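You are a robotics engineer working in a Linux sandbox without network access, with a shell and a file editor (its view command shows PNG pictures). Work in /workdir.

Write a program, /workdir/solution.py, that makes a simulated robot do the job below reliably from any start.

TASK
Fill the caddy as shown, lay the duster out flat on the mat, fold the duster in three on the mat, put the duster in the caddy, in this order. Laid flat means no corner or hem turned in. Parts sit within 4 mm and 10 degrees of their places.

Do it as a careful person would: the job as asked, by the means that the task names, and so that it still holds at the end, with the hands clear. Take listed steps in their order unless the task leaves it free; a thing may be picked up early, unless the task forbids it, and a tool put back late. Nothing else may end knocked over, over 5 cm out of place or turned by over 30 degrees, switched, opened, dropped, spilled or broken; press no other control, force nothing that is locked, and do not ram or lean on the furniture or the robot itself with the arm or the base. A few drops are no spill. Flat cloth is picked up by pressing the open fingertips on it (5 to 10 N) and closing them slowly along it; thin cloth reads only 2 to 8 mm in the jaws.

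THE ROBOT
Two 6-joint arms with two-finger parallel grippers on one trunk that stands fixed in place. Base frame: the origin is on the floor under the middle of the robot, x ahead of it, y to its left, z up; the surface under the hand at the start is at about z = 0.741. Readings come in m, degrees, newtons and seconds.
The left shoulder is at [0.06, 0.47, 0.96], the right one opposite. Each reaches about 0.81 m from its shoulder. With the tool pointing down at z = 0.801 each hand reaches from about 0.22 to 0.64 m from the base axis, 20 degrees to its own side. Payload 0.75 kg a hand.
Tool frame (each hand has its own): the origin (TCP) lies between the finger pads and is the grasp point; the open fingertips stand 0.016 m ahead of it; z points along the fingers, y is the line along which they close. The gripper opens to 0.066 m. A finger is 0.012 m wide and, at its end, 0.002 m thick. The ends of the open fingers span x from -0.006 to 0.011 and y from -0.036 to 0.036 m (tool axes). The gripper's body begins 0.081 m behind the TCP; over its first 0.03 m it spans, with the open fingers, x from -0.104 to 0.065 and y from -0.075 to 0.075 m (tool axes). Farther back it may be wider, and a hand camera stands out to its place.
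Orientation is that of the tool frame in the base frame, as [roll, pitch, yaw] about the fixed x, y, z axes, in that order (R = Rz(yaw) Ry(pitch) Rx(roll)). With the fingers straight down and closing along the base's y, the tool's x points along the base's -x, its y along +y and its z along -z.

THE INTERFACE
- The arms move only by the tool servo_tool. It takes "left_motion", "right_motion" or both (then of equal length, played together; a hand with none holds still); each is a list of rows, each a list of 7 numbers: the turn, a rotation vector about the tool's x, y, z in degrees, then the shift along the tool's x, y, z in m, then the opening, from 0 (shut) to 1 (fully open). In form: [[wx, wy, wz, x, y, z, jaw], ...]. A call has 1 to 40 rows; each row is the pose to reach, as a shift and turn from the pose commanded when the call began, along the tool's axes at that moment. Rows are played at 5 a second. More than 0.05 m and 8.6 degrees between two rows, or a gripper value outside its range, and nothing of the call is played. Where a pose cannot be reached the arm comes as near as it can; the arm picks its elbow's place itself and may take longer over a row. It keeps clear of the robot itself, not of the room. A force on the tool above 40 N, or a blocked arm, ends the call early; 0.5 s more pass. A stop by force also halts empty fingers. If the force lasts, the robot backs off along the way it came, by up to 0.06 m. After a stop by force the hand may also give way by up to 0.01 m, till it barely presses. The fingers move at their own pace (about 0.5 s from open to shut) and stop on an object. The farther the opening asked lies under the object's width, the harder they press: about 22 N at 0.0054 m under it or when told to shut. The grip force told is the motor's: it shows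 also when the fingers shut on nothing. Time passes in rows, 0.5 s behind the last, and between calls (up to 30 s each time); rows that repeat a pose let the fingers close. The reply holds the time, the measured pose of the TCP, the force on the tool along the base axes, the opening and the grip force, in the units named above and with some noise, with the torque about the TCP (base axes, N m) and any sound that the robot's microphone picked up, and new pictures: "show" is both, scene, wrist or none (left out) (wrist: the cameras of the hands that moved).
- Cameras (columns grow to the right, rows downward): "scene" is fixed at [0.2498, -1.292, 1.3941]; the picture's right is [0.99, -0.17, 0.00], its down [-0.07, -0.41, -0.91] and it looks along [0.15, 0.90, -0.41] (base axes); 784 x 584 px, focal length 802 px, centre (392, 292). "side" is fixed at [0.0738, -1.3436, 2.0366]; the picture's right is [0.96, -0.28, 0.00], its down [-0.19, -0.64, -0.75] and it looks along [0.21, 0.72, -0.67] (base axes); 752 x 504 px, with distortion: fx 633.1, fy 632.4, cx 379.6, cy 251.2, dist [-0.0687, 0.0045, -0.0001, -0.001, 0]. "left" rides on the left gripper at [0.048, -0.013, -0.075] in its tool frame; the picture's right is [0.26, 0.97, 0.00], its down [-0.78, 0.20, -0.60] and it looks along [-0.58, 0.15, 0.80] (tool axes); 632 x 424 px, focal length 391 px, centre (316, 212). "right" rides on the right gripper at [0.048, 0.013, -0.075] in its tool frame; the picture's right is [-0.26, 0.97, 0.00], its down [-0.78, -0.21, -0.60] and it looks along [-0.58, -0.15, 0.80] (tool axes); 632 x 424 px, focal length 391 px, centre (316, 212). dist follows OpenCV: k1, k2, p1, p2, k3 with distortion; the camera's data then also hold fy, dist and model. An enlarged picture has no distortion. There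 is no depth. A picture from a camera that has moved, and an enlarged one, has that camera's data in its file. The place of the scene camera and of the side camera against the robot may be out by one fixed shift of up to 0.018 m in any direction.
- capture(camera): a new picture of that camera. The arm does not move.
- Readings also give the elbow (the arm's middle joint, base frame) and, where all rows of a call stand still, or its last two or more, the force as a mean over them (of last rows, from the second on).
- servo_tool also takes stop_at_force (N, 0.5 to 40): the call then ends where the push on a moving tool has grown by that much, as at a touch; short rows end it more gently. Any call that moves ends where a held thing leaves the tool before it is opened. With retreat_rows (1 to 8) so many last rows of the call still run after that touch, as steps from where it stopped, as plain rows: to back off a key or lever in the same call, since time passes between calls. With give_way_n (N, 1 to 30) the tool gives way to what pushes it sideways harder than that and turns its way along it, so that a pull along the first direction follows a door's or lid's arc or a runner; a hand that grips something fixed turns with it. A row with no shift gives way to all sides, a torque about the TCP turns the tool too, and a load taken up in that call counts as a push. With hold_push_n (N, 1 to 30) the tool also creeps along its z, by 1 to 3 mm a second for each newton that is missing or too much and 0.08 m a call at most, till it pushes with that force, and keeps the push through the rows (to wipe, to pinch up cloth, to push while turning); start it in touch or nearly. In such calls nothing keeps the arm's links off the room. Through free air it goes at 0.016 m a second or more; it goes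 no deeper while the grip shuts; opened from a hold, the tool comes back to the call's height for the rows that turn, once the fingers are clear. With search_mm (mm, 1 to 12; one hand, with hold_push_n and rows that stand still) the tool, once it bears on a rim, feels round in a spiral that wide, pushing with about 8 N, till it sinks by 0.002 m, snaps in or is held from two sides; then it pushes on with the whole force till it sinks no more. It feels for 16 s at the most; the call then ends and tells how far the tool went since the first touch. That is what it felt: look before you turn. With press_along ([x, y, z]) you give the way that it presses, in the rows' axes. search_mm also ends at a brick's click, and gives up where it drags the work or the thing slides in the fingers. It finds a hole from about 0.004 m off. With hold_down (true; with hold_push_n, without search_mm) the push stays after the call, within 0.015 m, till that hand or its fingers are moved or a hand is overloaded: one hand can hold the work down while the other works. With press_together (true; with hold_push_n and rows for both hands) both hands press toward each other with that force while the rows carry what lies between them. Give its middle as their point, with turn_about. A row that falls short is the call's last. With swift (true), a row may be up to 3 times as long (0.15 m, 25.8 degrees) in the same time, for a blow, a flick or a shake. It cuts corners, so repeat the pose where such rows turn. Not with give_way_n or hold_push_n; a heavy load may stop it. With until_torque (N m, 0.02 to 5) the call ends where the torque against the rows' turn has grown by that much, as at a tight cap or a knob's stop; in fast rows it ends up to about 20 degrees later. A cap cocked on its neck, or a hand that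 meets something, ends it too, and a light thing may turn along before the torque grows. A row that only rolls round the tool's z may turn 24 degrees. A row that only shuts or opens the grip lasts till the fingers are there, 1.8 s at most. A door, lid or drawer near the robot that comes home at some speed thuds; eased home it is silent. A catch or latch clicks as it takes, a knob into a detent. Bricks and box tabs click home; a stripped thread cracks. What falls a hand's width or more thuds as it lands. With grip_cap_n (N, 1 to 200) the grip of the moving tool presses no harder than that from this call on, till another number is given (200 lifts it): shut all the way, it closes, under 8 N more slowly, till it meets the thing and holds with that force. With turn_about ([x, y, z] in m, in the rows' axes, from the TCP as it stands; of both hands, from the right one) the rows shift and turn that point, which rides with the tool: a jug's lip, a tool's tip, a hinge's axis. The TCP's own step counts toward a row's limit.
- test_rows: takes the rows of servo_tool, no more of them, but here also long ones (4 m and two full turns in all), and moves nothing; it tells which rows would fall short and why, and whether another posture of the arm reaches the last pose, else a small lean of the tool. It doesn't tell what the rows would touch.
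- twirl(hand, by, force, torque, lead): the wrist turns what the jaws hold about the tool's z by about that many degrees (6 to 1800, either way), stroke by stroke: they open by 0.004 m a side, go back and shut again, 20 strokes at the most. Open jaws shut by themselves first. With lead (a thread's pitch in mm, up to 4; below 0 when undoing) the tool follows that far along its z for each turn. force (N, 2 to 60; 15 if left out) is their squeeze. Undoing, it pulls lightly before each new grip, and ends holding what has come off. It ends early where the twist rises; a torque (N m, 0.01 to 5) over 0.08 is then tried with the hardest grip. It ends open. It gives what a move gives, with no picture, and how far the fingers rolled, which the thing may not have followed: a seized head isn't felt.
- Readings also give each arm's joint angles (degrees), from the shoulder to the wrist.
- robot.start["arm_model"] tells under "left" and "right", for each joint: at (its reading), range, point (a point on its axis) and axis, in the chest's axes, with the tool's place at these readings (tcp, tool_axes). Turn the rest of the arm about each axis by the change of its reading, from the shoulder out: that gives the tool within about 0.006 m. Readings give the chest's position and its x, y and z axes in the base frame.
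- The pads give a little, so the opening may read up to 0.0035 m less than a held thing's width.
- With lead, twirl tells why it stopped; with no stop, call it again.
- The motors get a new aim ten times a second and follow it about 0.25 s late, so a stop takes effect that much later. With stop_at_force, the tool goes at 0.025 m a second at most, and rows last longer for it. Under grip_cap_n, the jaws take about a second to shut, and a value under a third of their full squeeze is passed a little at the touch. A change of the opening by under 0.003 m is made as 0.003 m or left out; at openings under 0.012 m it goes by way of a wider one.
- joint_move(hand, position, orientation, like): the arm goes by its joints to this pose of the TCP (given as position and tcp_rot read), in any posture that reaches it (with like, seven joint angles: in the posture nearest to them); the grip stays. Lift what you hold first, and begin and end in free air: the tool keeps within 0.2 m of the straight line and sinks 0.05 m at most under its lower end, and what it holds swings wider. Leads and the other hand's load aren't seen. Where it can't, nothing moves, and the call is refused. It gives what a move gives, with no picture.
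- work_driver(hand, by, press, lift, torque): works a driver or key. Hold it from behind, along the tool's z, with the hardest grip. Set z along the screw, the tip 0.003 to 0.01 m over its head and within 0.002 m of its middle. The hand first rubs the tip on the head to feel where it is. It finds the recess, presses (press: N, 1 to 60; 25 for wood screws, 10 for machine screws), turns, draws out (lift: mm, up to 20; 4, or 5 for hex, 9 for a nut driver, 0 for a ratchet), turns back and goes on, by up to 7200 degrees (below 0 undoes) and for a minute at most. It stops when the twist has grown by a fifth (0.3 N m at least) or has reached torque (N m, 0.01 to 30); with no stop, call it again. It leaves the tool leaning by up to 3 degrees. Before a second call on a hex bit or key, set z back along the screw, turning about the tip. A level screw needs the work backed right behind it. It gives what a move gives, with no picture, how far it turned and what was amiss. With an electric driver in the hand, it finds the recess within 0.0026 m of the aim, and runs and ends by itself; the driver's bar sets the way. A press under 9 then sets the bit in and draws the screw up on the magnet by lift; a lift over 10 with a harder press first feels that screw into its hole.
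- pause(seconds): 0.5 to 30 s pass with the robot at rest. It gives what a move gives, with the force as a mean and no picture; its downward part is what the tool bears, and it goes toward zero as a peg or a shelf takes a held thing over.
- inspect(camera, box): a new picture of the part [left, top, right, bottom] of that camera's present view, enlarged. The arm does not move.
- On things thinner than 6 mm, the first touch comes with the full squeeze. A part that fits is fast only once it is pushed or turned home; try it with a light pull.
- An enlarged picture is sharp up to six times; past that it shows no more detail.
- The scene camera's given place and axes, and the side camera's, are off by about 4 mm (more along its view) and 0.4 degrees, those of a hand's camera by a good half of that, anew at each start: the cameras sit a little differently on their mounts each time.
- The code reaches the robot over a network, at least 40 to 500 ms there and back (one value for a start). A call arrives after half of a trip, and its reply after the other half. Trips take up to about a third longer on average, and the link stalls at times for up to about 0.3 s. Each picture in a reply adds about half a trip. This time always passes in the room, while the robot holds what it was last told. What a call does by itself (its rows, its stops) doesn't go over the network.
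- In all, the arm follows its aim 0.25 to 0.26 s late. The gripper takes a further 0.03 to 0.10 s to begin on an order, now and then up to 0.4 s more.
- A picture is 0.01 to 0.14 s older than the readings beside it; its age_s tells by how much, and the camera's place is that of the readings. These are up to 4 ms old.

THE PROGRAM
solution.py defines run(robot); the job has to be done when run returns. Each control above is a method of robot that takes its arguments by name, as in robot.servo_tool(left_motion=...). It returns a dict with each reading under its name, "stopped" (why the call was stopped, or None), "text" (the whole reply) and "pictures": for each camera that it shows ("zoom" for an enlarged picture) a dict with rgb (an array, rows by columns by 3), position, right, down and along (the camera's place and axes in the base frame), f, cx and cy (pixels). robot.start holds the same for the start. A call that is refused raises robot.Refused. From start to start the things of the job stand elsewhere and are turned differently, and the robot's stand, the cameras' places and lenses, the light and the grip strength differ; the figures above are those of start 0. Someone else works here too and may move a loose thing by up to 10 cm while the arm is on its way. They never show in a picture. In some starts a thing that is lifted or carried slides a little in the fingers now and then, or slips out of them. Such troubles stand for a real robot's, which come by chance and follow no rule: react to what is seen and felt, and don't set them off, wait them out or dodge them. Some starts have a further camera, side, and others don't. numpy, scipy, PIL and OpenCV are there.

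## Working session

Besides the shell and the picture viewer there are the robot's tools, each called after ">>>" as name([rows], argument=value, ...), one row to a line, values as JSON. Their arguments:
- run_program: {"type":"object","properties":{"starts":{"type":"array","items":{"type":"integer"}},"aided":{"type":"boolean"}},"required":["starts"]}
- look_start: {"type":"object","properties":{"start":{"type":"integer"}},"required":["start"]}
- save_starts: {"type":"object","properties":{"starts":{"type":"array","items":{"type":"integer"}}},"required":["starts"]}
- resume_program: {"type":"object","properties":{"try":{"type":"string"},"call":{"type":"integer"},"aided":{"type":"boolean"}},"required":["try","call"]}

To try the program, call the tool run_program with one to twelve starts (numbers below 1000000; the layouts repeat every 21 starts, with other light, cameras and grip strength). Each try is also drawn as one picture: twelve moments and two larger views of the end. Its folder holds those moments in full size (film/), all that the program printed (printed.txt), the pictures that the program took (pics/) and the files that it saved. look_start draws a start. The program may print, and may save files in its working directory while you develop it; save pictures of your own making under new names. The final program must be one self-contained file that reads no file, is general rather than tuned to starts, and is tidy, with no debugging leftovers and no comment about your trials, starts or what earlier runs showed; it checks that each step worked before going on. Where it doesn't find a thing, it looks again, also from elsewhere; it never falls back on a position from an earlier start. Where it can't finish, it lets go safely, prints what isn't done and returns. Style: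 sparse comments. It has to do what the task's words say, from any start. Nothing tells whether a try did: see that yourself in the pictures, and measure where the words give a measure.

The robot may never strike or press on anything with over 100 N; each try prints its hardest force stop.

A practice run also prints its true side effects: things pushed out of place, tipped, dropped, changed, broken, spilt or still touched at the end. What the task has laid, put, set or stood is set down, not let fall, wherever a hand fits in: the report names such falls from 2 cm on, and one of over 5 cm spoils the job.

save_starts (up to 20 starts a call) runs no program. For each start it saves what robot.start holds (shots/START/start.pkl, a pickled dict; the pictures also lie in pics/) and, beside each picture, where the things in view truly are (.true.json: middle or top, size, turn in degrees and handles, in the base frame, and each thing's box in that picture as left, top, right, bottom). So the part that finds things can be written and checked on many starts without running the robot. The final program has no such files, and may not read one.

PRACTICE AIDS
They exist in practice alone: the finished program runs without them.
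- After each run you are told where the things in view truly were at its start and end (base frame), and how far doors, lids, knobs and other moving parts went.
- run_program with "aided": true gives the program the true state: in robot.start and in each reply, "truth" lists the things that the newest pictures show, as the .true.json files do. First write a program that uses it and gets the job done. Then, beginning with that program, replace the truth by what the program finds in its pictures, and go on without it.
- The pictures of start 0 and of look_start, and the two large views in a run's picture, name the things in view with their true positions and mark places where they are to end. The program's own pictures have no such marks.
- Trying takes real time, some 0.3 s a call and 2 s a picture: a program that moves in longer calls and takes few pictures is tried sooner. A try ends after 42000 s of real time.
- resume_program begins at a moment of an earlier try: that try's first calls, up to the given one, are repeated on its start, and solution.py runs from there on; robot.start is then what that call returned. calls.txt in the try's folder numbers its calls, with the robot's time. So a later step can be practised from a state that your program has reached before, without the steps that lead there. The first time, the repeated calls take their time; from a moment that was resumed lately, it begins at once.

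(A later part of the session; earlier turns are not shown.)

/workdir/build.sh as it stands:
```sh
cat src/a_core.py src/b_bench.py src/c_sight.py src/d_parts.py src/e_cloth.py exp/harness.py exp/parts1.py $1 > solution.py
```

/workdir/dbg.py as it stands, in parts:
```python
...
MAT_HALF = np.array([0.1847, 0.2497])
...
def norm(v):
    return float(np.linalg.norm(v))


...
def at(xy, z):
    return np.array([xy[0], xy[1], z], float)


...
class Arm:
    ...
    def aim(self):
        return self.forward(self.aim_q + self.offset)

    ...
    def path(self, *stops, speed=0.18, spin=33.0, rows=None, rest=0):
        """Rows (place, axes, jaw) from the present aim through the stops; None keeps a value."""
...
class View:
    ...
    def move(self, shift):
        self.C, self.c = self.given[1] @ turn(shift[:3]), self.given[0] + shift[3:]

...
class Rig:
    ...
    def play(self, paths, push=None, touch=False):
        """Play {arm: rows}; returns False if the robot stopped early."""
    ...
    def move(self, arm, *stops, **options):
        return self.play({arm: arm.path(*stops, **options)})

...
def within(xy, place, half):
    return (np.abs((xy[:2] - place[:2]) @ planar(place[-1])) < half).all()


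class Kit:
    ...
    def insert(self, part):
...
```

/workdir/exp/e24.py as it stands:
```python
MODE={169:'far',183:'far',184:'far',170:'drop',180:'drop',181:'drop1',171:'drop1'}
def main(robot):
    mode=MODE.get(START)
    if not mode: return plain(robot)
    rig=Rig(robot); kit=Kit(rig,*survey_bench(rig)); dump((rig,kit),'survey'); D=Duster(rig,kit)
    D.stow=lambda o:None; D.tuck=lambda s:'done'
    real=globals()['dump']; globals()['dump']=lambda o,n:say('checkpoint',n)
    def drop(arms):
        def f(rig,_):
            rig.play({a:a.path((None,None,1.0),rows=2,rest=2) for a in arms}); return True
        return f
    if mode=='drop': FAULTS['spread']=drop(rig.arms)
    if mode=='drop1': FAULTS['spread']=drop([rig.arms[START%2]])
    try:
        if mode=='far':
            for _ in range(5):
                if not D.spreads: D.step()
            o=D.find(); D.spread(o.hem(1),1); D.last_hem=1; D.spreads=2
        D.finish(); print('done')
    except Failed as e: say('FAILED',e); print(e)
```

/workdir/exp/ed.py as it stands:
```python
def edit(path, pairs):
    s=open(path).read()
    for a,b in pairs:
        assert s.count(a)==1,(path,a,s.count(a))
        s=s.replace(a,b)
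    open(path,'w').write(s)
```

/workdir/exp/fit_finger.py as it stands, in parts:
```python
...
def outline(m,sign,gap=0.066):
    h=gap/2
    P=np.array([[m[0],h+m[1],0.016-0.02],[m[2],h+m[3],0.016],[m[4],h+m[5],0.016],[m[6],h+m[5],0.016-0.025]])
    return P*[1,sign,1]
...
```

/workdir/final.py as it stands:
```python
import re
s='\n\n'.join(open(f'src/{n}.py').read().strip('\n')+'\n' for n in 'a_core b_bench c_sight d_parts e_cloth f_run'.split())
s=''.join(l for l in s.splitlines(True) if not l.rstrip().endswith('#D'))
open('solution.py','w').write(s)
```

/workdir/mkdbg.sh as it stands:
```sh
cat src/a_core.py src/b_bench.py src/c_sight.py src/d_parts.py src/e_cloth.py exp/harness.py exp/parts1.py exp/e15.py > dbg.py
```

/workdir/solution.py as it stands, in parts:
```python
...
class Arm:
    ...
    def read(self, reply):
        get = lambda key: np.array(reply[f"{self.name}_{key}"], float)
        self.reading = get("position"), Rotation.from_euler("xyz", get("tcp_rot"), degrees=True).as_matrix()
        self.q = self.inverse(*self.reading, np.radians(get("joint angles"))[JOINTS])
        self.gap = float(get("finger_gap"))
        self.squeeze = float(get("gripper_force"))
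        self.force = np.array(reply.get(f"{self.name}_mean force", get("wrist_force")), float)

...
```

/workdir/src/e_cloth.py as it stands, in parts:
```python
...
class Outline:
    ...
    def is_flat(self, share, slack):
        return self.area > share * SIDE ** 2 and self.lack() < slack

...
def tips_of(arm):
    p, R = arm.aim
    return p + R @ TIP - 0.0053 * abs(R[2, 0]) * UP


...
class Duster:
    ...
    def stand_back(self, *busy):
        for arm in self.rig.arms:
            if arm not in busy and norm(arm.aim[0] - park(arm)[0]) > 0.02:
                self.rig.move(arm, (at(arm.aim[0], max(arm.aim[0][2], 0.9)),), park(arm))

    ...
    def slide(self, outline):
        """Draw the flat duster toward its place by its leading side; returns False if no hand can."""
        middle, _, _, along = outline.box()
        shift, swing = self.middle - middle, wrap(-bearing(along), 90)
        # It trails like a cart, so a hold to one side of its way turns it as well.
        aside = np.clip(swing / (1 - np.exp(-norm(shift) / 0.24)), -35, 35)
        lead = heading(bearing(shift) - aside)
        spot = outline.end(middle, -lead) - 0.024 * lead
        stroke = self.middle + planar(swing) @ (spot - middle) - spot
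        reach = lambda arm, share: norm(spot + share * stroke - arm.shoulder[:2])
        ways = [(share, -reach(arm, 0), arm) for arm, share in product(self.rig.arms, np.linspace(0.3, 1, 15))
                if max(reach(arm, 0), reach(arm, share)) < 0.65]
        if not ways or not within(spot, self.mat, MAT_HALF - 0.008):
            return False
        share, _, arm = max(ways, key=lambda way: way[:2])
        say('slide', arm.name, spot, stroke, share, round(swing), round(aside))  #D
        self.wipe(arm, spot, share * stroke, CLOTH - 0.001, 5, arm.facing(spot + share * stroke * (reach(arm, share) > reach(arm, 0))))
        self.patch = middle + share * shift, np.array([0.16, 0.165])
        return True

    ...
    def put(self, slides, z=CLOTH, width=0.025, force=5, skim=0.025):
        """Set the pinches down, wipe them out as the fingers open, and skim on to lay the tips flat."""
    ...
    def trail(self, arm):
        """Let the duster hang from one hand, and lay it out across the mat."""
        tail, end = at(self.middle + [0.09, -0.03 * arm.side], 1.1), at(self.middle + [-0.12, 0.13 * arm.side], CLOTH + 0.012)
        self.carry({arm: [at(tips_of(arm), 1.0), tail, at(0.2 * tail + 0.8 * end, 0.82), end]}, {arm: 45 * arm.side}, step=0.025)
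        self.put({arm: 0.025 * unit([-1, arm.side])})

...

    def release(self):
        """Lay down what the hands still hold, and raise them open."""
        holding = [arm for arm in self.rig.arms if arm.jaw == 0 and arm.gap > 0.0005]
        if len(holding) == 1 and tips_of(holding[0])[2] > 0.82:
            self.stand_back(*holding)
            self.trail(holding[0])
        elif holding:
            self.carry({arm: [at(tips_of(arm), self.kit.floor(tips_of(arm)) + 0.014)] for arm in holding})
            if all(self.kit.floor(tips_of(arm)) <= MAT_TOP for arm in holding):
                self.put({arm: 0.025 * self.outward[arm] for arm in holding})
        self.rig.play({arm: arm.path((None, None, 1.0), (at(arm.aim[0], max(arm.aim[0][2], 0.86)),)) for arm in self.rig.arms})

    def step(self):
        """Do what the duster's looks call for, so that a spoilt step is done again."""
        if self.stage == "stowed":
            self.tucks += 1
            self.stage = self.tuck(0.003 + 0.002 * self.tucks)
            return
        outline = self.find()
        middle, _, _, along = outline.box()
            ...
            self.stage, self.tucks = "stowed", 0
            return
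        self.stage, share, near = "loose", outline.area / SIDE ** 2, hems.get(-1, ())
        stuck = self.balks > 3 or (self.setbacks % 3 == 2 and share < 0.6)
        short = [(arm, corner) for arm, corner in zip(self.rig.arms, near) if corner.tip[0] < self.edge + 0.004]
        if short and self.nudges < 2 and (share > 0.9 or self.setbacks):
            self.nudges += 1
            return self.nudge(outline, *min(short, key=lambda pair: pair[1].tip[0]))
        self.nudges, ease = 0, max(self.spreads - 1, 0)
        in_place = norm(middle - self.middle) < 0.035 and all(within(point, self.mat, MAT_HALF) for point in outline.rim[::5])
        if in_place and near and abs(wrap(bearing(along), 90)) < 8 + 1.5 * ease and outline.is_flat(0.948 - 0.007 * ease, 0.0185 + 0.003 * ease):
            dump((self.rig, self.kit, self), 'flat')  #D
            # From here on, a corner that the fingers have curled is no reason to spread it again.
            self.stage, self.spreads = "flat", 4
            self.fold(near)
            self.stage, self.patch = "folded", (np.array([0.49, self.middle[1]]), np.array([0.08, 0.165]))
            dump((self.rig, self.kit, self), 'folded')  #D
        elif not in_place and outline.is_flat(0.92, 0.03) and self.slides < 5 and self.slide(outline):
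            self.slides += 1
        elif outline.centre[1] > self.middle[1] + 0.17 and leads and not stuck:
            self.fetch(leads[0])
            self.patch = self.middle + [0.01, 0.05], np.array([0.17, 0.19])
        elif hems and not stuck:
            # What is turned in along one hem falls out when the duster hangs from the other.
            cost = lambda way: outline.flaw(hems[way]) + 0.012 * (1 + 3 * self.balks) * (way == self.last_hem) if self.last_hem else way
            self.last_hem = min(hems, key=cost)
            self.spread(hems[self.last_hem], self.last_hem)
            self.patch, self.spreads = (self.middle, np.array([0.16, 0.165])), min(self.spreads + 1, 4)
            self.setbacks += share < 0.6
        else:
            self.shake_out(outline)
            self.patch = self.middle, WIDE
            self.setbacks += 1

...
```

```bash
cd /workdir && cp -r src src_bak_040 && cat > /tmp/ed1.py <<'EOF'
import sys; sys.path.insert(0,'exp')
from ed import edit
edit('src/e_cloth.py',[
('''    def release(self):
        """Lay down what the hands still hold, and raise them open."""
        holding = [arm for arm in self.rig.arms if arm.jaw == 0 and arm.gap > 0.0005]
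        if len(holding) == 1 and tips_of(holding[0])[2] > 0.82:
            self.stand_back(*holding)
            self.trail(holding[0])
''','''    def lay_down(self):
        """Lay down what the hands still hold; a hanging duster is left to one of them."""
        holding = [arm for arm in self.rig.arms if arm.jaw == 0 and arm.gap > 0.0005]
        if holding and tips_of(holding[0])[2] > 0.82:
            for arm in holding[1:]:
                self.rig.move(arm, (None, None, 1.0), rest=2)
            self.stand_back(holding[0])
            self.trail(holding[0])
'''),
('''                self.put({arm: 0.025 * self.outward[arm] for arm in holding})
        self.rig.play({arm: arm.path((None, None, 1.0), (at(arm.aim[0], max(arm.aim[0][2], 0.86)),)) for arm in self.rig.arms})
''','''                self.put({arm: 0.025 * self.outward[arm] for arm in holding})

    def release(self):
        for _ in range(3):
            with suppress(Mishap):
                self.lay_down()
        self.rig.play({arm: arm.path((None, None, 1.0)) for arm in self.rig.arms})
        with suppress(Mishap):
            self.rig.play({arm: arm.path((at(arm.aim[0], max(arm.aim[0][2], 0.86)),)) for arm in self.rig.arms})
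'''),
('''        self.nudges, ease = 0, max(self.spreads - 1, 0)
        in_place = norm(middle - self.middle) < 0.035 and all(within(point, self.mat, MAT_HALF) for point in outline.rim[::5])
''','''        self.nudges, ease = 0, max(self.spreads - 1, 0)
        in_place = norm(middle - self.middle) < 0.035 and all(within(point, self.mat, MAT_HALF) for point in outline.rim[::5])
        ahead, aside = outline.centre - self.middle
        astray = not in_place and outline.is_flat(0.92, 0.03) or ahead > 0.07 and aside < 0.17
'''),
('''        elif not in_place and outline.is_flat(0.92, 0.03) and self.slides < 5 and self.slide(outline):
''','''        elif astray and self.slides < 6 and self.slide(outline):
'''),
('''        elif outline.centre[1] > self.middle[1] + 0.17 and leads and not stuck:
''','''        elif aside > 0.17 and leads and not stuck:
'''),
('''            self.patch, self.spreads = (self.middle, np.array([0.16, 0.165])), min(self.spreads + 1, 4)
''','''            self.patch = self.middle, np.array([0.16, 0.165])
            self.spreads = min(self.spreads + (share > 0.9), 4) or 1
'''),
('''"""Draw the flat duster toward its place by its leading side; returns False if no hand can."""''','''"""Draw the duster toward its place by its leading side; returns False if no hand can."""'''),
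])
EOF
python /tmp/ed1.py; sed -n 240,262p src/e_cloth.py >/dev/null; grep -n "def take_corners" -A32 src/e_cloth.py; cat exp/harness.py; cat exp/cl2.py; python exp/cl2.py 040 | cut -c1-260 | head -150
```

```text
241:    def take_corners(self, corners, first=BITE):
242-        """Each hand looks at its corner from close by and scoops it up along the diagonal."""
243-        rig, corners = self.rig, dict(corners)
244-        self.insets, self.outward = {}, {arm: -corner.inward for arm, corner in corners.items()}
245-
246-        def scoop(arm, bite):
247-            tip, inward, _ = corners[arm]
248-            spot = tip + (bite - SCOOP / 2) * inward
249-            R = level_tool(arm, [spot], best_facing(arm, spot, bearing(inward) + 90))
250-            return with_tips_at(at(spot, max(self.kit.floor(spot), MAT_TOP) + 0.001), R, SCOOP / OPENING)
251-
252-        self.stand_back(*corners)
253-        for bite in (first, FULL_BITE, FULL_BITE, FULL_BITE):
254-            poses = {arm: scoop(arm, bite) for arm in corners}
255-            rig.play({arm: arm.path((p + R @ [0.035, 0, -0.085] + 0.02 * norm(R[:2, 2]) * UP, R, 1.0), rest=1) for arm, (p, R, _) in poses.items()})
256-            for arm, corner in corners.items():
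257-                corners[arm] = Outline([Sight(rig.look(arm.name))], corner.tip, (0.09, 0.09)).corner_like(corner)
258-                say('corner', corner.tip, round(bearing(corner.inward)), corner.blunt, ((corners[arm].tip - corner.tip) * 1e3).round(), round(bearing(corners[arm].inward)), corners[arm].blunt)  #D
259-            # Each miss draws the corner outward; off the mat, the outer finger finds no ground.
260-            if self.insets and any(corner.tip[0] < self.edge - 0.005 for corner in corners.values()):
261-                break
262-            empty = self.pinch({arm: scoop(arm, bite) for arm in corners})
263-            self.insets.update(dict.fromkeys(corners, bite / np.sqrt(2)))
264-            # A miss may curl the corner up.
265-            corners = {arm: corners[arm]._replace(blunt=True) for arm in empty}
266-            if not corners:
267-                return
268-            self.lift(empty, 0.02)
269-        raise Mishap("the duster's corner could not be picked up")
270-
271-    def carry(self, ways, facings=None, step=0.022):
272-        """Lead the fingertips through these points, leaning outward where the reach calls for it."""
273-        ways = {arm: np.array([tips_of(arm)] + list(way)) for arm, way in ways.items()}
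import re, pickle, time, os, sys, traceback
np.set_printoptions(precision=4, suppress=True, linewidth=170)
class Tap:
    def __init__(s, robot):
        s._r=robot; s.start=robot.start; s.Refused=robot.Refused; s.log=[]; s.t0=time.time(); s.last=robot.start; s.truth=robot.start.get('truth',[]); s.time=robot.start.get('time',0)
        s.log.append(('start',{},s.strip(robot.start)))
    def strip(s,r):
        e={k:v for k,v in r.items() if k!='pictures'}
        e['pictures']={c:{a:b for a,b in p.items() if a!='rgb'} for c,p in r.get('pictures',{}).items()}; e['wall']=time.time()-s.t0
        return e
    def __getattr__(s,name):
        f=getattr(s._r,name)
        def call(**kw):
            r=f(**kw); s.log.append((name,kw,s.strip(r))); s.truth=r.get('truth',s.truth)
            if 'time' in r: s.last=r; s.time=r['time']
            if r.get('stopped'): say('STOPPED',r['stopped'][:150])
            return r
        return call
    @property
    def n(s): return len(s.log)-1
TAP=None
START=int((os.getcwd().split('start')[-1] or '0').split('_')[0]) if 'start' in os.getcwd() else 0
def truth(name,key=None):
    for t in TAP.truth:
        if t['name']==name and (key is None or key in t): return t
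def say(*a):
    with open('notes.txt','a') as f: print(f'[{TAP.n} t={TAP.time:.0f}]',re.sub(r'\s+',' ',re.sub(r'np\.(float|int)(64|32)|array','',' '.join(map(str,a)))).replace('( ','(').replace('[ ','['),file=f)
def show(arm,t=''):
    p,R=arm.pose; a,A=arm.aim
    say(t,arm.name,'p',p,'err',((p-a)*1e3).round(1),np.degrees(turn_of(R@A.T)).round(1),'F',arm.force.round(1),'gap',arm.gap,arm.squeeze)
def dump(obj,name):
    import io
    class P(pickle.Pickler):
        def persistent_id(s,o):
            if o is TAP: return 'robot'
            if isinstance(o,type) and o.__module__==__name__: return 'cls:'+o.__name__
            return None
        def reducer_override(s,o):
            if type(o).__module__==__name__ and not isinstance(o,type) and hasattr(o,'__dict__') and not callable(o):
                return (object.__new__,(type(o),),o.__dict__)
            return NotImplemented
    with open(f'ck_{name}_{TAP.n}.pkl','wb') as f: P(f).dump(obj)
    say('checkpoint',name)
def load(path):
    class U(pickle.Unpickler):
        def persistent_load(s,pid): return TAP if pid=='robot' else globals()[pid[4:]]
    return U(open(path,'rb')).load()
def run(robot):
    global TAP
    TAP=Tap(robot)
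    try: main(TAP)
    except Exception: say('CRASH',traceback.format_exc()[-900:]); print('crash')
    finally:
        say('end'); pickle.dump(TAP.log,open('log.pkl','wb'))
"""Compact cloth log: cl2.py run"""
import glob,re,sys
for d in sorted(glob.glob(f'runs/{sys.argv[1]}_*')):
    out=[]
    for l in open(d+'/notes.txt'):
        n=l[1:l.find(' ')]; l=l[l.find(']')+2:].strip()
        m=re.match(r'(\w*) ?duster (\[\[.*\]\]) ([\d.]+) ([\d.]+)',l)
        if m:
            if not m[1]: out.append('T'+m[3])
        elif l.startswith('see'):
            m=re.match(r'see (\S+) (\S+) \[.*?\] (\S+) (\S+) (\[.*?\])',l); out.append(f'\n  [{n}] see{m[1]} lack{m[3]} rot{m[4]} {m[5]}')
        elif l.startswith('pinch'): out.append('p'+''.join('+' if float(g)>0.0005 else '0' for g in re.findall(r'\(([\d.e-]+),',l)))
        elif l.startswith(('MISHAP','FAULT','CRASH','FAILED','tray','SHORT','SPREAD','SHAKE')): out.append(l[:70])
        elif l.startswith('STOPPED'): out.append('STOP')
        elif l.startswith(('nudge','slide l','slide r')) and 'TRUE' not in l and out and 'see' in ''.join(out[-3:]): out.append(l[:5])
        elif l.startswith('checkpoint f'): out.append(l[11:].upper())
    print(d[5:],' '.join(out))
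040_start169 
  [20] see0.472 lack37 rot6 [None, 138] T0.51 p+ 
  [34] see0.801 lack84 rot21 [9, None] T0.82 SPREAD -1 p++ 
  [51] see0.971 lack12 rot-1 [4, 11] T1.0 SPREAD 1 p+0 p+ 
  [78] see0.973 lack12 rot1 [4, 20] T1.0 FLAT p++ FOLDED 
  [96] see0.347 lack14 rot0 [25, 22] T0.36
040_start170 
  [20] see0.478 lack36 rot7 [85, 138] T0.51 p+ 
  [35] see0.815 lack73 rot19 [14, None] T0.82 SPREAD -1 p++ FAULT spread 
  [54] see0.172 lack57 rot-1 [None, None] T0.21 
  [57] see0.28 lack38 rot9 [107, 147] T0.21 SPREAD -1 MISHAP the duster is out of the left hand's reach 
  [60] see0.209 lack36 rot-1 [115, 107] T0.21 SPREAD 1 MISHAP the duster is out of the left hand's reach 
  [63] see0.212 lack34 rot-1 [113, 107] T0.21 SHAKE right p0 p0 p0 p0 MISHAP the duster's corner could not be picked up 
  [106] see0.222 lack32 rot-4 [128, 116] T0.22 SPREAD -1 MISHAP the duster is out of the left hand's reach 
  [109] see0.221 lack32 rot-4 [129, 118] T0.22 SHAKE right p+ 
  [126] see0.378 lack58 rot-44 [59, 177] T0.41 nudge 
  [136] see0.415 lack70 rot-39 [59, 161] T0.44 SHAKE right p+ 
  [153] see0.579 lack63 rot34 [None, None] T0.59 SHAKE right MISHAP the duster is out of the right hand's reach 
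  [160] see0.589 lack67 rot35 [None, None] T0.59 SHAKE left p+ 
  [177] see0.342 lack91 rot-27 [91, None] T0.36 SHAKE right p+ 
  [192] see0.213 lack46 rot-41 [None, 129] T0.23 SPREAD 1 MISHAP the hands would meet 
  [199] see0.224 lack58 rot-21 [None, 135] T0.23 SPREAD 1 MISHAP the duster's corner is not where it was 
  [206] see0.225 lack57 rot-22 [None, 136] T0.23 SHAKE right p+ 
  [223] see0.287 lack58 rot-34 [104, None] T0.3 SPREAD -1 p++ 
  [242] see0.591 lack55 rot-6 [53, 86] T0.62 SPREAD -1 p++ 
  [260] see0.643 lack57 rot-15 [88, 60] T0.68 SPREAD 1 p0+ p+ 
  [287] see0.905 lack22 rot-7 [28, 29] T0.94 SPREAD -1 p++ 
  [305] see0.933 lack25 rot0 [40, 12] T0.97 FLAT p++ FOLDED 
  [325] see0.346 lack16 rot2 [21, 19] T0.36
040_start171 
  [20] see0.512 lack65 rot6 [215, 147] T0.51 p+ 
  [35] see0.728 lack83 rot15 [10, 106] T0.75 SPREAD -1 p++ FAULT spread 
  [54] see0.54 lack105 rot13 [None, None] T0.58 
  [58] see0.551 lack103 rot11 [None, 145] T0.58 SPREAD 1 p++ 
  [78] see0.721 lack103 rot-37 [158, 153] T0.75 SPREAD -1 p+0 p+ 
  [105] see0.364 lack41 rot1 [107, 116] T0.39 SPREAD 1 MISHAP the hands would meet 
  [113] see0.37 lack45 rot1 [78, 114] T0.39 SHAKE left p+ 
  [129] see0.361 lack40 rot43 [68, 138] T0.39 nudge 
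  [140] see0.399 lack53 rot22 [78, 103] T0.42 SPREAD -1 p++ 
  [158] see0.445 lack124 rot30 [20, None] T0.48 SPREAD -1 p++ 
  [176] see0.474 lack118 rot27 [40, None] T0.51 SHAKE right p+ 
  [194] see0.51 lack86 rot16 [114, None] T0.52 SPREAD -1 MISHAP the hands would meet 
  [201] see0.52 lack85 rot14 [None, None] T0.52 SHAKE left p+ 
  [220] see0.421 lack81 rot-35 [45, None] T0.46 nudge 
  [228] see0.456 lack87 rot-36 [43, None] T0.48 SHAKE right p+ 
  [243] see0.417 lack86 rot-35 [None, 114] T0.41 SPREAD 1 MISHAP the duster's corner is not where it was 
  [249] see0.425 lack87 rot-34 [None, 117] T0.41 SPREAD 1 p0+ p0 STOP p+ 
  [285] see0.917 lack33 rot-6 [17, 50] T0.96 SPREAD -1 p++ 
  [303] see0.939 lack31 rot-1 [7, 36] T0.97 SPREAD -1 p++ 
  [321] see0.952 lack23 rot-8 [20, 36] T0.99 FLAT p++ FOLDED 
  [341] see0.349 lack24 rot-5 [40, 39] T0.37
040_start180 
  [20] see0.468 lack50 rot-4 [None, None] T0.51 
  [22] see0.489 lack50 rot-3 [199, 148] T0.51 p+ 
  [38] see0.733 lack85 rot8 [21, None] T0.75 SPREAD -1 p++ FAULT spread 
  [57] see0.402 lack39 rot-2 [46, 45] T0.26 
  [60] see0.427 lack53 rot-2 [45, 100] T0.26 SPREAD -1 MISHAP the duster is out of the right hand's reach 
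  [64] see0.438 lack76 rot-2 [46, 235] T0.26 SPREAD -1 MISHAP the duster is out of the right hand's reach 
  [68] see0.436 lack76 rot-2 [46, 184] T0.26 SHAKE left p0 STOP p0 p0 STOP p+ 
  [116] see0.372 lack61 rot-33 [85, None] T0.38 SPREAD -1 p0+ p+ 
  [144] see0.618 lack43 rot-2 [105, 15] T0.65 nudge 
  [155] see0.695 lack68 rot5 [90, 10] T0.73 nudge 
  [164] see0.724 lack68 rot10 [97, 10] T0.76 SPREAD 1 p0+ p0 STOP p0 p0 MISHAP the duster's corner could not be picked up 
  [211] see0.792 lack61 rot7 [77, 39] T0.82 SPREAD -1 p+0 p+ 
  [237] see0.822 lack66 rot10 [45, 42] T0.86 SPREAD 1 STOP p0+ p+ 
  [266] see0.935 lack25 rot0 [23, 46] T0.97 FLAT p++ FOLDED 
  [287] see0.362 lack27 rot0 [21, 14] T0.37
040_start181 
  [20] see0.502 lack56 rot7 [190, 147] T0.51 p+ 
  [34] see0.727 lack94 rot7 [17, None] T0.73 SPREAD -1 p++ FAULT spread 
  [52] see0.362 lack96 rot3 [None, None] T0.38 SHAKE left p0 p+ 
  [78] see0.431 lack83 rot-32 [108, 192] T0.43 SPREAD -1 p++ 
  [97] see0.7 lack49 rot4 [47, 66] T0.73 SPREAD -1 p++ 
  [113] see0.708 lack59 rot10 [34, 69] T0.74 SPREAD -1 p++ 
  [130] see0.707 lack43 rot11 [None, 101] T0.74 SPREAD 1 p+0 p+ STOP MISHAP the duster slipped MISHAP the hands would meet MISHAP the hands would meet MISHAP the hands would meet MISHAP the hands would meet MISHAP the hands would meet MISHAP the hands would me
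040_start183 
  [20] see0.456 lack37 rot6 [None, None] T0.51 
  [22] see0.481 lack37 rot6 [78, 140] T0.51 STOP p+ 
  [40] see0.8 lack86 rot12 [9, None] T0.82 SPREAD -1 p++ 
  [58] see0.975 lack11 rot-1 [8, 10] T1.0 SPREAD 1 p0+ p+ 
  [84] see0.983 lack18 rot-4 [8, 33] T1.0 FLAT STOP p0+ p+ FOLDED 
  [115] see0.354 lack18 rot1 [6, 31] T0.35
040_start184 
  [20] see0.481 lack37 rot7 [83, 138] T0.51 p+ 
  [36] see0.748 lack85 rot9 [12, 104] T0.77 SPREAD -1 p++ 
  [55] see0.917 lack12 rot0 [18, 8] T0.95 SPREAD 1 p0+ p+ 
  [80] see0.96 lack14 rot-5 [14, 19] T0.99 FLAT p++ FOLDED 
  [101] see0.37 lack16 rot0 [16, 13] T0.38
040_start229 FILLED 
  [243] see0.985 lack14 rot-1 [12, 15] T1.0 slide 
  [253] see0.993 lack13 rot3 [7, 7] T1.0 slide 
  [261] see0.996 lack11 rot-2 [7, 8] T1.0 FLAT p++ FOLDED 
  [280] see0.357 lack15 rot2 [9, 17] T0.38 T0.38 p+ tray 0.297 [-0.1431 -0.0629] [0.1285 0.0469] 1.0 T0.34
040_start230 MISHAP the beeswax tin is not where it was FILLED 
  [261] see0.968 lack12 rot0 [16, 12] T1.0 slide 
  [270] see0.988 lack10 rot4 [7, 8] T1.0 slide 
  [278] see0.99 lack11 rot-2 [6, 9] T1.0 FLAT STOP p0+ p+ FOLDED 
  [306] see0.354 lack16 rot3 [5, 13] T0.37 T0.37 p+ tray 0.263 [-0.1383 -0.0393] [0.123 0.064] 1.0 T0.33
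```

```bash
cd /workdir && python final.py && cp solution.py final_041a.py && python -c "import ast;ast.parse(open('solution.py').read())" && sed -i "s/^MODE=.*/MODE={170:'drop',180:'drop',181:'drop1',171:'drop1',172:'drop',173:'drop1'}/" exp/e24.py && sh build.sh exp/e24.py && python -m pyflakes final_041a.py 2>/dev/null | head
```

```text
(no output)
```

>>> run_program(starts=[170,180,181,171,172,173], aided=true)

```text
start 170: the program ran to its end; ended at 314 s after 181 calls; force stops 0; side effects: none; picture: runs/041_start170/film.png
truly, at the start (base frame, m): caddy middle [0.431, -0.354, 0.755], turned -91.0 degrees; beeswax tin middle [0.295, 0.369, 0.757], turned -100.0 degrees; cork rubbing block middle [0.305, 0.453, 0.758], turned -177.0 degrees; pale filler stick middle [0.378, 0.318, 0.765], turned 72.0 degrees; dark filler stick middle [0.311, 0.298, 0.765], turned 113.0 degrees; small oil bottle middle [0.364, 0.408, 0.781], turned 61.0 degrees; duster middle [0.534, 0.378, 0.752], its own corners [[0.413, 0.481, 0.741], [0.462, 0.26, 0.746], [0.633, 0.311, 0.742], [0.626, 0.48, 0.742]], 51% lying open; mat top [0.44, 0.015, 0.743], turned -90.0 degrees; caddy top [0.431, -0.386, 0.746], turned -91.0 degrees; leaflet middle [0.769, 0.22, 0.873], turned -90.0 degrees
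truly, at the end (base frame, m): caddy middle [0.431, -0.354, 0.755], turned -91.0 degrees; beeswax tin middle [0.295, 0.369, 0.757], turned -100.0 degrees; cork rubbing block middle [0.305, 0.453, 0.758], turned -177.0 degrees; pale filler stick middle [0.378, 0.318, 0.765], turned 72.0 degrees; dark filler stick middle [0.311, 0.298, 0.765], turned 113.0 degrees; small oil bottle middle [0.364, 0.408, 0.781], turned 61.0 degrees; duster middle [0.493, 0.014, 0.748], its own corners [[0.543, 0.133, 0.744], [0.518, -0.126, 0.743], [0.467, -0.108, 0.746], [0.465, 0.14, 0.745]], 36% lying open; mat top [0.44, 0.015, 0.743], turned -90.0 degrees; caddy top [0.431, -0.386, 0.746], turned -91.0 degrees; leaflet middle [0.769, 0.22, 0.873], turned -90.0 degrees
done

start 180: the program ran to its end; ended at 296 s after 174 calls; force stops 0; side effects: none; picture: runs/041_start180/film.png
truly, at the start (base frame, m): caddy middle [0.506, -0.424, 0.755], turned -90.0 degrees; beeswax tin middle [0.355, 0.363, 0.757], turned 80.0 degrees; cork rubbing block middle [0.468, 0.261, 0.758], turned 168.0 degrees; pale filler stick middle [0.414, 0.259, 0.765], turned 51.0 degrees; dark filler stick middle [0.309, 0.265, 0.765], turned -168.0 degrees; small oil bottle middle [0.43, 0.333, 0.781], turned 8.0 degrees; duster middle [0.584, 0.328, 0.752], its own corners [[0.463, 0.431, 0.741], [0.512, 0.211, 0.746], [0.683, 0.261, 0.742], [0.676, 0.43, 0.742]], 51% lying open; mat top [0.49, -0.035, 0.743], turned -90.0 degrees; caddy top [0.506, -0.456, 0.746], turned -90.0 degrees
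truly, at the end (base frame, m): caddy middle [0.506, -0.424, 0.755], turned -90.0 degrees; beeswax tin middle [0.355, 0.363, 0.757], turned 80.0 degrees; cork rubbing block middle [0.464, 0.254, 0.758], turned 151.0 degrees; pale filler stick middle [0.414, 0.259, 0.765], turned 51.0 degrees; dark filler stick middle [0.309, 0.265, 0.765], turned -168.0 degrees; small oil bottle middle [0.43, 0.333, 0.781], turned 8.0 degrees; duster middle [0.506, 0.002, 0.747], its own corners [[0.449, 0.143, 0.747], [0.453, -0.129, 0.754], [0.546, -0.134, 0.747], [0.54, 0.14, 0.744]], 37% lying open; mat top [0.49, -0.035, 0.743], turned -90.0 degrees; caddy top [0.506, -0.456, 0.746], turned -90.0 degrees
the duster is out of the right hand's reach
the duster is out of the right hand's reach
done

start 181: the program ran to its end; ended at 391 s after 231 calls; force stops 0; side effects: none; picture: runs/041_start181/film.png
truly, at the start (base frame, m): caddy middle [0.518, -0.469, 0.755], turned -88.0 degrees; beeswax tin middle [0.356, 0.32, 0.757], turned 1.0 degrees; cork rubbing block middle [0.456, 0.283, 0.758], turned -113.0 degrees; pale filler stick middle [0.45, 0.235, 0.765], turned -1.0 degrees; dark filler stick middle [0.341, 0.212, 0.765], turned 40.0 degrees; small oil bottle middle [0.404, 0.217, 0.781], turned -17.0 degrees; duster middle [0.584, 0.278, 0.752], its own corners [[0.463, 0.381, 0.741], [0.512, 0.16, 0.746], [0.683, 0.211, 0.742], [0.676, 0.38, 0.742]], 51% lying open; mat top [0.49, -0.085, 0.743], turned -90.0 degrees; caddy top [0.52, -0.501, 0.746], turned -88.0 degrees
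truly, at the end (base frame, m): caddy middle [0.518, -0.469, 0.755], turned -88.0 degrees; beeswax tin middle [0.356, 0.32, 0.757], turned 1.0 degrees; cork rubbing block middle [0.456, 0.283, 0.758], turned -113.0 degrees; pale filler stick middle [0.45, 0.235, 0.765], turned -1.0 degrees; dark filler stick middle [0.341, 0.212, 0.765], turned 40.0 degrees; small oil bottle middle [0.404, 0.217, 0.781], turned -17.0 degrees; duster middle [0.489, -0.009, 0.747], its own corners [[0.455, 0.144, 0.754], [0.523, 0.11, 0.744], [0.529, -0.156, 0.744], [0.443, -0.127, 0.759]], 36% lying open; mat top [0.49, -0.085, 0.743], turned -90.0 degrees; caddy top [0.52, -0.501, 0.746], turned -88.0 degrees
the duster is out of the right hand's reach
the duster is out of the right hand's reach
the duster's corner is not where it was
done

start 171: the program ran to its end; ended at 180 s after 110 calls; force stops 0; side effects: none; picture: runs/041_start171/film.png
truly, at the start (base frame, m): caddy middle [0.425, -0.35, 0.755], turned -87.0 degrees; beeswax tin middle [0.327, 0.356, 0.757], turned -75.0 degrees; cork rubbing block middle [0.395, 0.435, 0.758], turned 137.0 degrees; pale filler stick middle [0.427, 0.336, 0.765], turned 91.0 degrees; dark filler stick middle [0.429, 0.278, 0.765], turned -4.0 degrees; small oil bottle middle [0.274, 0.291, 0.781], turned 145.0 degrees; duster middle [0.534, 0.378, 0.752], its own corners [[0.413, 0.481, 0.741], [0.462, 0.26, 0.746], [0.633, 0.311, 0.742], [0.626, 0.48, 0.742]], 51% lying open; mat top [0.44, 0.015, 0.743], turned -90.0 degrees; caddy top [0.427, -0.382, 0.746], turned -87.0 degrees; leaflet middle [0.769, 0.22, 0.873], turned -90.0 degrees
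truly, at the end (base frame, m): caddy middle [0.425, -0.35, 0.755], turned -87.0 degrees; beeswax tin middle [0.327, 0.356, 0.757], turned -75.0 degrees; cork rubbing block middle [0.395, 0.435, 0.758], turned 137.0 degrees; pale filler stick middle [0.427, 0.336, 0.765], turned 90.0 degrees; dark filler stick middle [0.429, 0.278, 0.765], turned -4.0 degrees; small oil bottle middle [0.274, 0.291, 0.781], turned 145.0 degrees; duster middle [0.501, 0.017, 0.747], its own corners [[0.449, 0.149, 0.758], [0.457, -0.11, 0.758], [0.541, -0.122, 0.744], [0.529, 0.155, 0.744]], 36% lying open; mat top [0.44, 0.015, 0.743], turned -90.0 degrees; caddy top [0.427, -0.382, 0.746], turned -87.0 degrees; model slat middle [0.498, -0.5, 0.745], turned 0.0 degrees; leaflet middle [0.777, -0.269, 0.873], turned -101.0 degrees
done

start 172: the program ran to its end; ended at 738 s after 430 calls; force stops 5, the hardest at 55 N; side effects: none; picture: runs/041_start172/film.png
truly, at the start (base frame, m): caddy middle [0.515, -0.253, 0.755], turned -85.0 degrees; beeswax tin middle [0.365, 0.569, 0.757], turned -173.0 degrees; cork rubbing block middle [0.443, 0.508, 0.759], turned -127.0 degrees; pale filler stick middle [0.425, 0.432, 0.765], turned 39.0 degrees; dark filler stick middle [0.289, 0.3, 0.765], turned -56.0 degrees; small oil bottle middle [0.354, 0.451, 0.781], turned 31.0 degrees; duster middle [0.579, 0.453, 0.741], its own corners [[0.43, 0.59, 0.741], [0.438, 0.312, 0.744], [0.721, 0.32, 0.741], [0.71, 0.599, 0.741]], 100% lying open; mat top [0.49, 0.115, 0.743], turned -90.0 degrees; caddy top [0.518, -0.285, 0.746], turned -85.0 degrees
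truly, at the end (base frame, m): caddy middle [0.516, -0.256, 0.755], turned -84.0 degrees; beeswax tin middle [0.365, 0.569, 0.757], turned -173.0 degrees; cork rubbing block middle [0.402, 0.227, 0.755], turned -116.0 degrees; pale filler stick middle [0.424, 0.429, 0.765], turned 32.0 degrees; dark filler stick middle [0.289, 0.3, 0.765], turned -56.0 degrees; small oil bottle middle [0.354, 0.451, 0.781], turned 31.0 degrees; duster middle [0.502, 0.056, 0.748], its own corners [[0.556, 0.185, 0.744], [0.458, 0.191, 0.744], [0.45, -0.059, 0.754], [0.516, -0.077, 0.753]], 36% lying open; mat top [0.49, 0.115, 0.743], turned -90.0 degrees; caddy top [0.52, -0.288, 0.746], turned -84.0 degrees
the duster is out of the right hand's reach
the duster is out of the right hand's reach
the duster slipped
the duster's corner is not where it was
the duster's corner is not where it was
the duster's corner is not where it was
the duster is out of the right hand's reach
the duster's corner could not be picked up
done

start 173: the program ran to its end; ended at 112 s after 72 calls; force stops 0; side effects: none; picture: runs/041_start173/film.png
truly, at the start (base frame, m): caddy middle [0.456, -0.353, 0.755], turned -90.0 degrees; beeswax tin middle [0.279, 0.394, 0.757], turned -93.0 degrees; cork rubbing block middle [0.391, 0.412, 0.758], turned -155.0 degrees; pale filler stick middle [0.342, 0.356, 0.765], turned -103.0 degrees; dark filler stick middle [0.369, 0.461, 0.765], turned 94.0 degrees; small oil bottle middle [0.395, 0.309, 0.781], turned 165.0 degrees; duster middle [0.539, 0.307, 0.743], its own corners [[0.41, 0.464, 0.741], [0.379, 0.205, 0.744], [0.656, 0.151, 0.741], [0.681, 0.429, 0.762]], 98% lying open; mat top [0.44, 0.015, 0.743], turned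 -90.0 degrees; caddy top [0.456, -0.385, 0.746], turned -90.0 degrees
truly, at the end (base frame, m): caddy middle [0.456, -0.353, 0.755], turned -90.0 degrees; beeswax tin middle [0.279, 0.394, 0.757], turned -93.0 degrees; cork rubbing block middle [0.383, 0.401, 0.758], turned -177.0 degrees; pale filler stick middle [0.342, 0.356, 0.765], turned -103.0 degrees; dark filler stick middle [0.369, 0.461, 0.765], turned 94.0 degrees; small oil bottle middle [0.395, 0.309, 0.781], turned 165.0 degrees; duster middle [0.503, 0.009, 0.746], its own corners [[0.455, 0.146, 0.744], [0.454, -0.122, 0.76], [0.532, -0.133, 0.744], [0.535, 0.148, 0.744]], 37% lying open; mat top [0.44, 0.015, 0.743], turned -90.0 degrees; caddy top [0.456, -0.385, 0.746], turned -90.0 degrees; leaflet middle [0.769, 0.22, 0.873], turned -90.0 degrees; model slat middle [0.498, -0.5, 0.745], turned 0.0 degrees; leaflet middle [0.78, -0.248, 0.873], turned -96.0 degrees
done
```

```bash
cd /workdir; python exp/cl2.py 041 | cut -c1-200; cp final_041a.py solution.py
```

```text
041_start170 
  [20] see0.478 lack36 rot6 [86, 139] T0.51 p+ 
  [35] see0.746 lack82 rot17 [13, 101] T0.75 SPREAD -1 STOP p0+ p+ FAULT spread 
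  [62] see0.382 lack45 rot0 [68, None] T0.26 
  [65] see0.456 lack88 rot0 [68, 316] T0.26 SPREAD -1 p++ 
  [81] see0.606 lack26 rot0 [12, 14] T0.64 SPREAD 1 STOP p0+ STOP p0 p+ 
  [117] see0.93 lack33 rot-3 [35, 21] T0.97 SPREAD 1 p0+ STOP p0 STOP p0 p+ 
  [161] see0.942 lack16 rot-7 [17, 30] T0.98 FLAT p++ FOLDED 
  [181] see0.356 lack25 rot2 [32, 26] T0.36
041_start171 
  [20] see0.513 lack66 rot6 [214, 145] T0.51 p+ 
  [37] see0.731 lack90 rot14 [11, 125] T0.75 SPREAD -1 p++ FAULT spread 
  [57] see0.392 lack134 rot13 [None, None] T0.43 
  [60] see0.408 lack130 rot13 [None, 139] T0.43 slide 
  [71] see0.75 lack100 rot38 [8, None] T0.78 
  [74] see0.746 lack103 rot38 [9, 120] T0.78 SPREAD -1 p++ 
  [91] see0.964 lack16 rot-2 [10, 12] T0.99 FLAT p++ FOLDED 
  [110] see0.352 lack11 rot2 [10, 16] T0.36
041_start172 
  [20] see0.981 lack20 rot1 [54, 14] T1.0 slide 
  [31] see0.861 lack52 rot-4 [14, 8] T0.89 SPREAD -1 STOP p0+ p+ FAULT spread 
  [59] see0.424 lack27 rot-1 [25, 140] T0.34 
  [62] see0.475 lack90 rot-16 [23, 263] T0.34 SPREAD -1 MISHAP the duster is out of the right hand's reach 
  [67] see0.512 lack109 rot-17 [25, 205] T0.34 SPREAD -1 MISHAP the duster is out of the right hand's reach 
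  [72] see0.485 lack90 rot-17 [24, 279] T0.34 SHAKE left p+ 
  [88] see0.449 lack59 rot34 [32, 64] T0.47 SPREAD -1 p++ STOP MISHAP the duster slipped 
  [107] see0.486 lack50 rot42 [12, 60] T0.48 nudge 
  [118] see0.488 lack46 rot39 [14, 58] T0.48 nudge 
  [126] see0.489 lack46 rot39 [14, 54] T0.48 SPREAD -1 p++ 
  [144] see0.526 lack95 rot-20 [41, 11] T0.57 SHAKE right STOP STOP STOP STOP p0 STOP p0 p+ 
  [186] see0.444 lack106 rot29 [None, 153] T0.45 SPREAD 1 MISHAP the duster's corner is not where it was 
  [194] see0.437 lack104 rot30 [None, None] T0.45 SHAKE left p+ 
  [213] see0.522 lack100 rot28 [107, None] T0.46 SHAKE left p+ 
  [230] see0.447 lack57 rot-35 [None, 234] T0.39 SPREAD 1 MISHAP the duster's corner is not where it was 
  [238] see0.439 lack49 rot-36 [None, 186] T0.39 SPREAD 1 MISHAP the duster's corner is not where it was 
  [246] see0.44 lack51 rot-36 [None, 185] T0.39 SHAKE left p+ 
  [262] see0.463 lack64 rot-21 [None, 214] T0.42 SPREAD 1 MISHAP the duster is out of the right hand's reach 
  [267] see0.454 lack55 rot-27 [180, 153] T0.42 SPREAD -1 p++ 
  [286] see0.861 lack40 rot0 [44, 35] T0.9 SPREAD 1 p0+ STOP p0 p0 STOP p0 MISHAP the duster's corner could not be picked up 
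  [334] see0.91 lack34 rot-6 [36, 38] T0.95 SPREAD -1 p++ 
  [352] see0.929 lack22 rot2 [16, 44] T0.97 SPREAD -1 p++ 
  [371] see0.953 lack26 rot-3 [11, 46] T0.99 SPREAD -1 p++ 
  [390] see0.924 lack23 rot-2 [18, 42] T0.96 SPREAD -1 p++ 
  [409] see0.934 lack20 rot-2 [17, 36] T0.98 FLAT p++ FOLDED 
  [430] see0.339 lack18 rot-2 [24, 26] T0.36
041_start173 
  [20] see0.977 lack43 rot-6 [175, 7] T0.98 p+ 
  [34] see0.974 lack16 rot29 [14, 13] T1.0 slide 
  [43] see0.963 lack15 rot3 [12, 8] T1.0 FLAT STOP p0+ p+ FOLDED 
  [72] see0.349 lack16 rot1 [9, 14] T0.37
041_start180 
  [20] see0.469 lack50 rot-4 [None, None] T0.51 
  [22] see0.489 lack50 rot-3 [198, 149] T0.51 p+ 
  [38] see0.684 lack99 rot6 [24, 118] T0.7 SPREAD -1 p++ FAULT spread 
  [58] see0.361 lack56 rot-1 [53, 83] T0.25 
  [61] see0.432 lack73 rot-1 [54, 146] T0.25 SPREAD -1 MISHAP the duster is out of the right hand's reach 
  [66] see0.42 lack71 rot-1 [52, 140] T0.25 SPREAD -1 MISHAP the duster is out of the right hand's reach 
  [71] see0.424 lack72 rot-1 [54, 140] T0.25 SHAKE left p0 p0 p+ 
  [107] see0.365 lack91 rot-23 [87, 73] T0.38 SPREAD 1 p++ 
  [126] see0.493 lack155 rot38 [13, 49] T0.48 SPREAD -1 p++ 
  [145] see0.959 lack11 rot1 [13, 16] T0.99 FLAT STOP p0+ p+ FOLDED 
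  [174] see0.345 lack14 rot2 [19, 23] T0.37
041_start181 
  [20] see0.501 lack56 rot7 [190, 146] T0.51 p+ 
  [35] see0.761 lack91 rot6 [10, None] T0.77 SPREAD -1 p++ FAULT spread 
  [55] see0.503 lack112 rot14 [None, None] T0.52 
  [58] see0.511 lack111 rot12 [None, 122] T0.52 SPREAD 1 MISHAP the duster is out of the right hand's reach 
  [63] see0.511 lack110 rot12 [None, 123] T0.52 SPREAD 1 MISHAP the duster is out of the right hand's reach 
  [68] see0.51 lack111 rot12 [None, 122] T0.52 SHAKE left p+ 
  [84] see0.396 lack86 rot-32 [33, None] T0.41 SPREAD -1 p++ 
  [102] see0.728 lack104 rot-27 [19, 13] T0.77 SPREAD 1 p0+ MISHAP the duster's corner is not where it was 
  [124] see0.706 lack98 rot-24 [22, 18] T0.76 SPREAD -1 p++ 
  [141] see0.741 lack74 rot-18 [31, 29] T0.78 SPREAD 1 p++ 
  [158] see0.929 lack24 rot-4 [17, 28] T0.96 SPREAD -1 p++ 
  [175] see0.939 lack21 rot1 [19, 32] T0.96 SPREAD -1 p++ 
  [192] see0.929 lack21 rot0 [36, 31] T0.96 SPREAD 1 p++ 
  [210] see0.944 lack23 rot-5 [22, 22] T0.98 FLAT p++ FOLDED 
  [231] see0.346 lack23 rot3 [37, 12] T0.36
```

```bash
cd /workdir && python final.py && cmp solution.py final_041a.py; cp solution.py final_042.py; grep -nE "say\(|dump\(|V\.get|#D|show\(|closeup|fault\(|duster\(\)|open\(|pickle|truth" solution.py; python -c "
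import importlib.util,sys
s=importlib.util.spec_from_file_location('s','solution.py');m=importlib.util.module_from_spec(s);s.loader.exec_module(m);print('ok')"; wc solution.py; grep -nE "^\s*#|  # " solution.py | cut -c1-170
```

```text
ok
 1972 12147 98897 solution.py
26:# How far each joint gives per N m.
101:        # Per joint: the error of `told` and the friction against its usual size, with their covariance.
347:            # With a straight elbow, friction alone can read as an overload: go on more slowly.
369:            # A row that falls short ends the call and stays the commanded one.
501:    # In the tool's axes, y from the pad outward: the finger on the camera's side, and the other.
638:    # Camera's place from the mat's near edge and from its middle line, height, facing, lean.
666:# Each material from shade to light, with the camera balanced on the mat.
678:# The corners of a finger in the tool's axes, y from the pad outward.
777:# A last pass that only scores, with an eye for blurred edges.
794:        # How far either way its yaw has to be searched.
860:# In the leaflet's order.
1241:        # Dark wax stands out least against the caddy's shadows.
1246:            # In glare, a pale part hardly differs from the caddy.
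1290:            # From close by, only one end of a lying part may show.
1351:        # The block is left with its length across the right hand's way.
1666:        # It trails like a cart, so a hold to one side of its way turns it as well.
1698:            # Each miss draws the corner outward; off the mat, the outer finger finds no ground.
1703:            # A miss may curl the corner up.
1825:        # Too thin a pinch has missed the lowest layer; it is laid back and taken anew.
1918:            # From here on, a corner that the fingers have curled is no reason to spread it again.
1928:            # What is turned in along one hem falls out when the duster hangs from the other.
```

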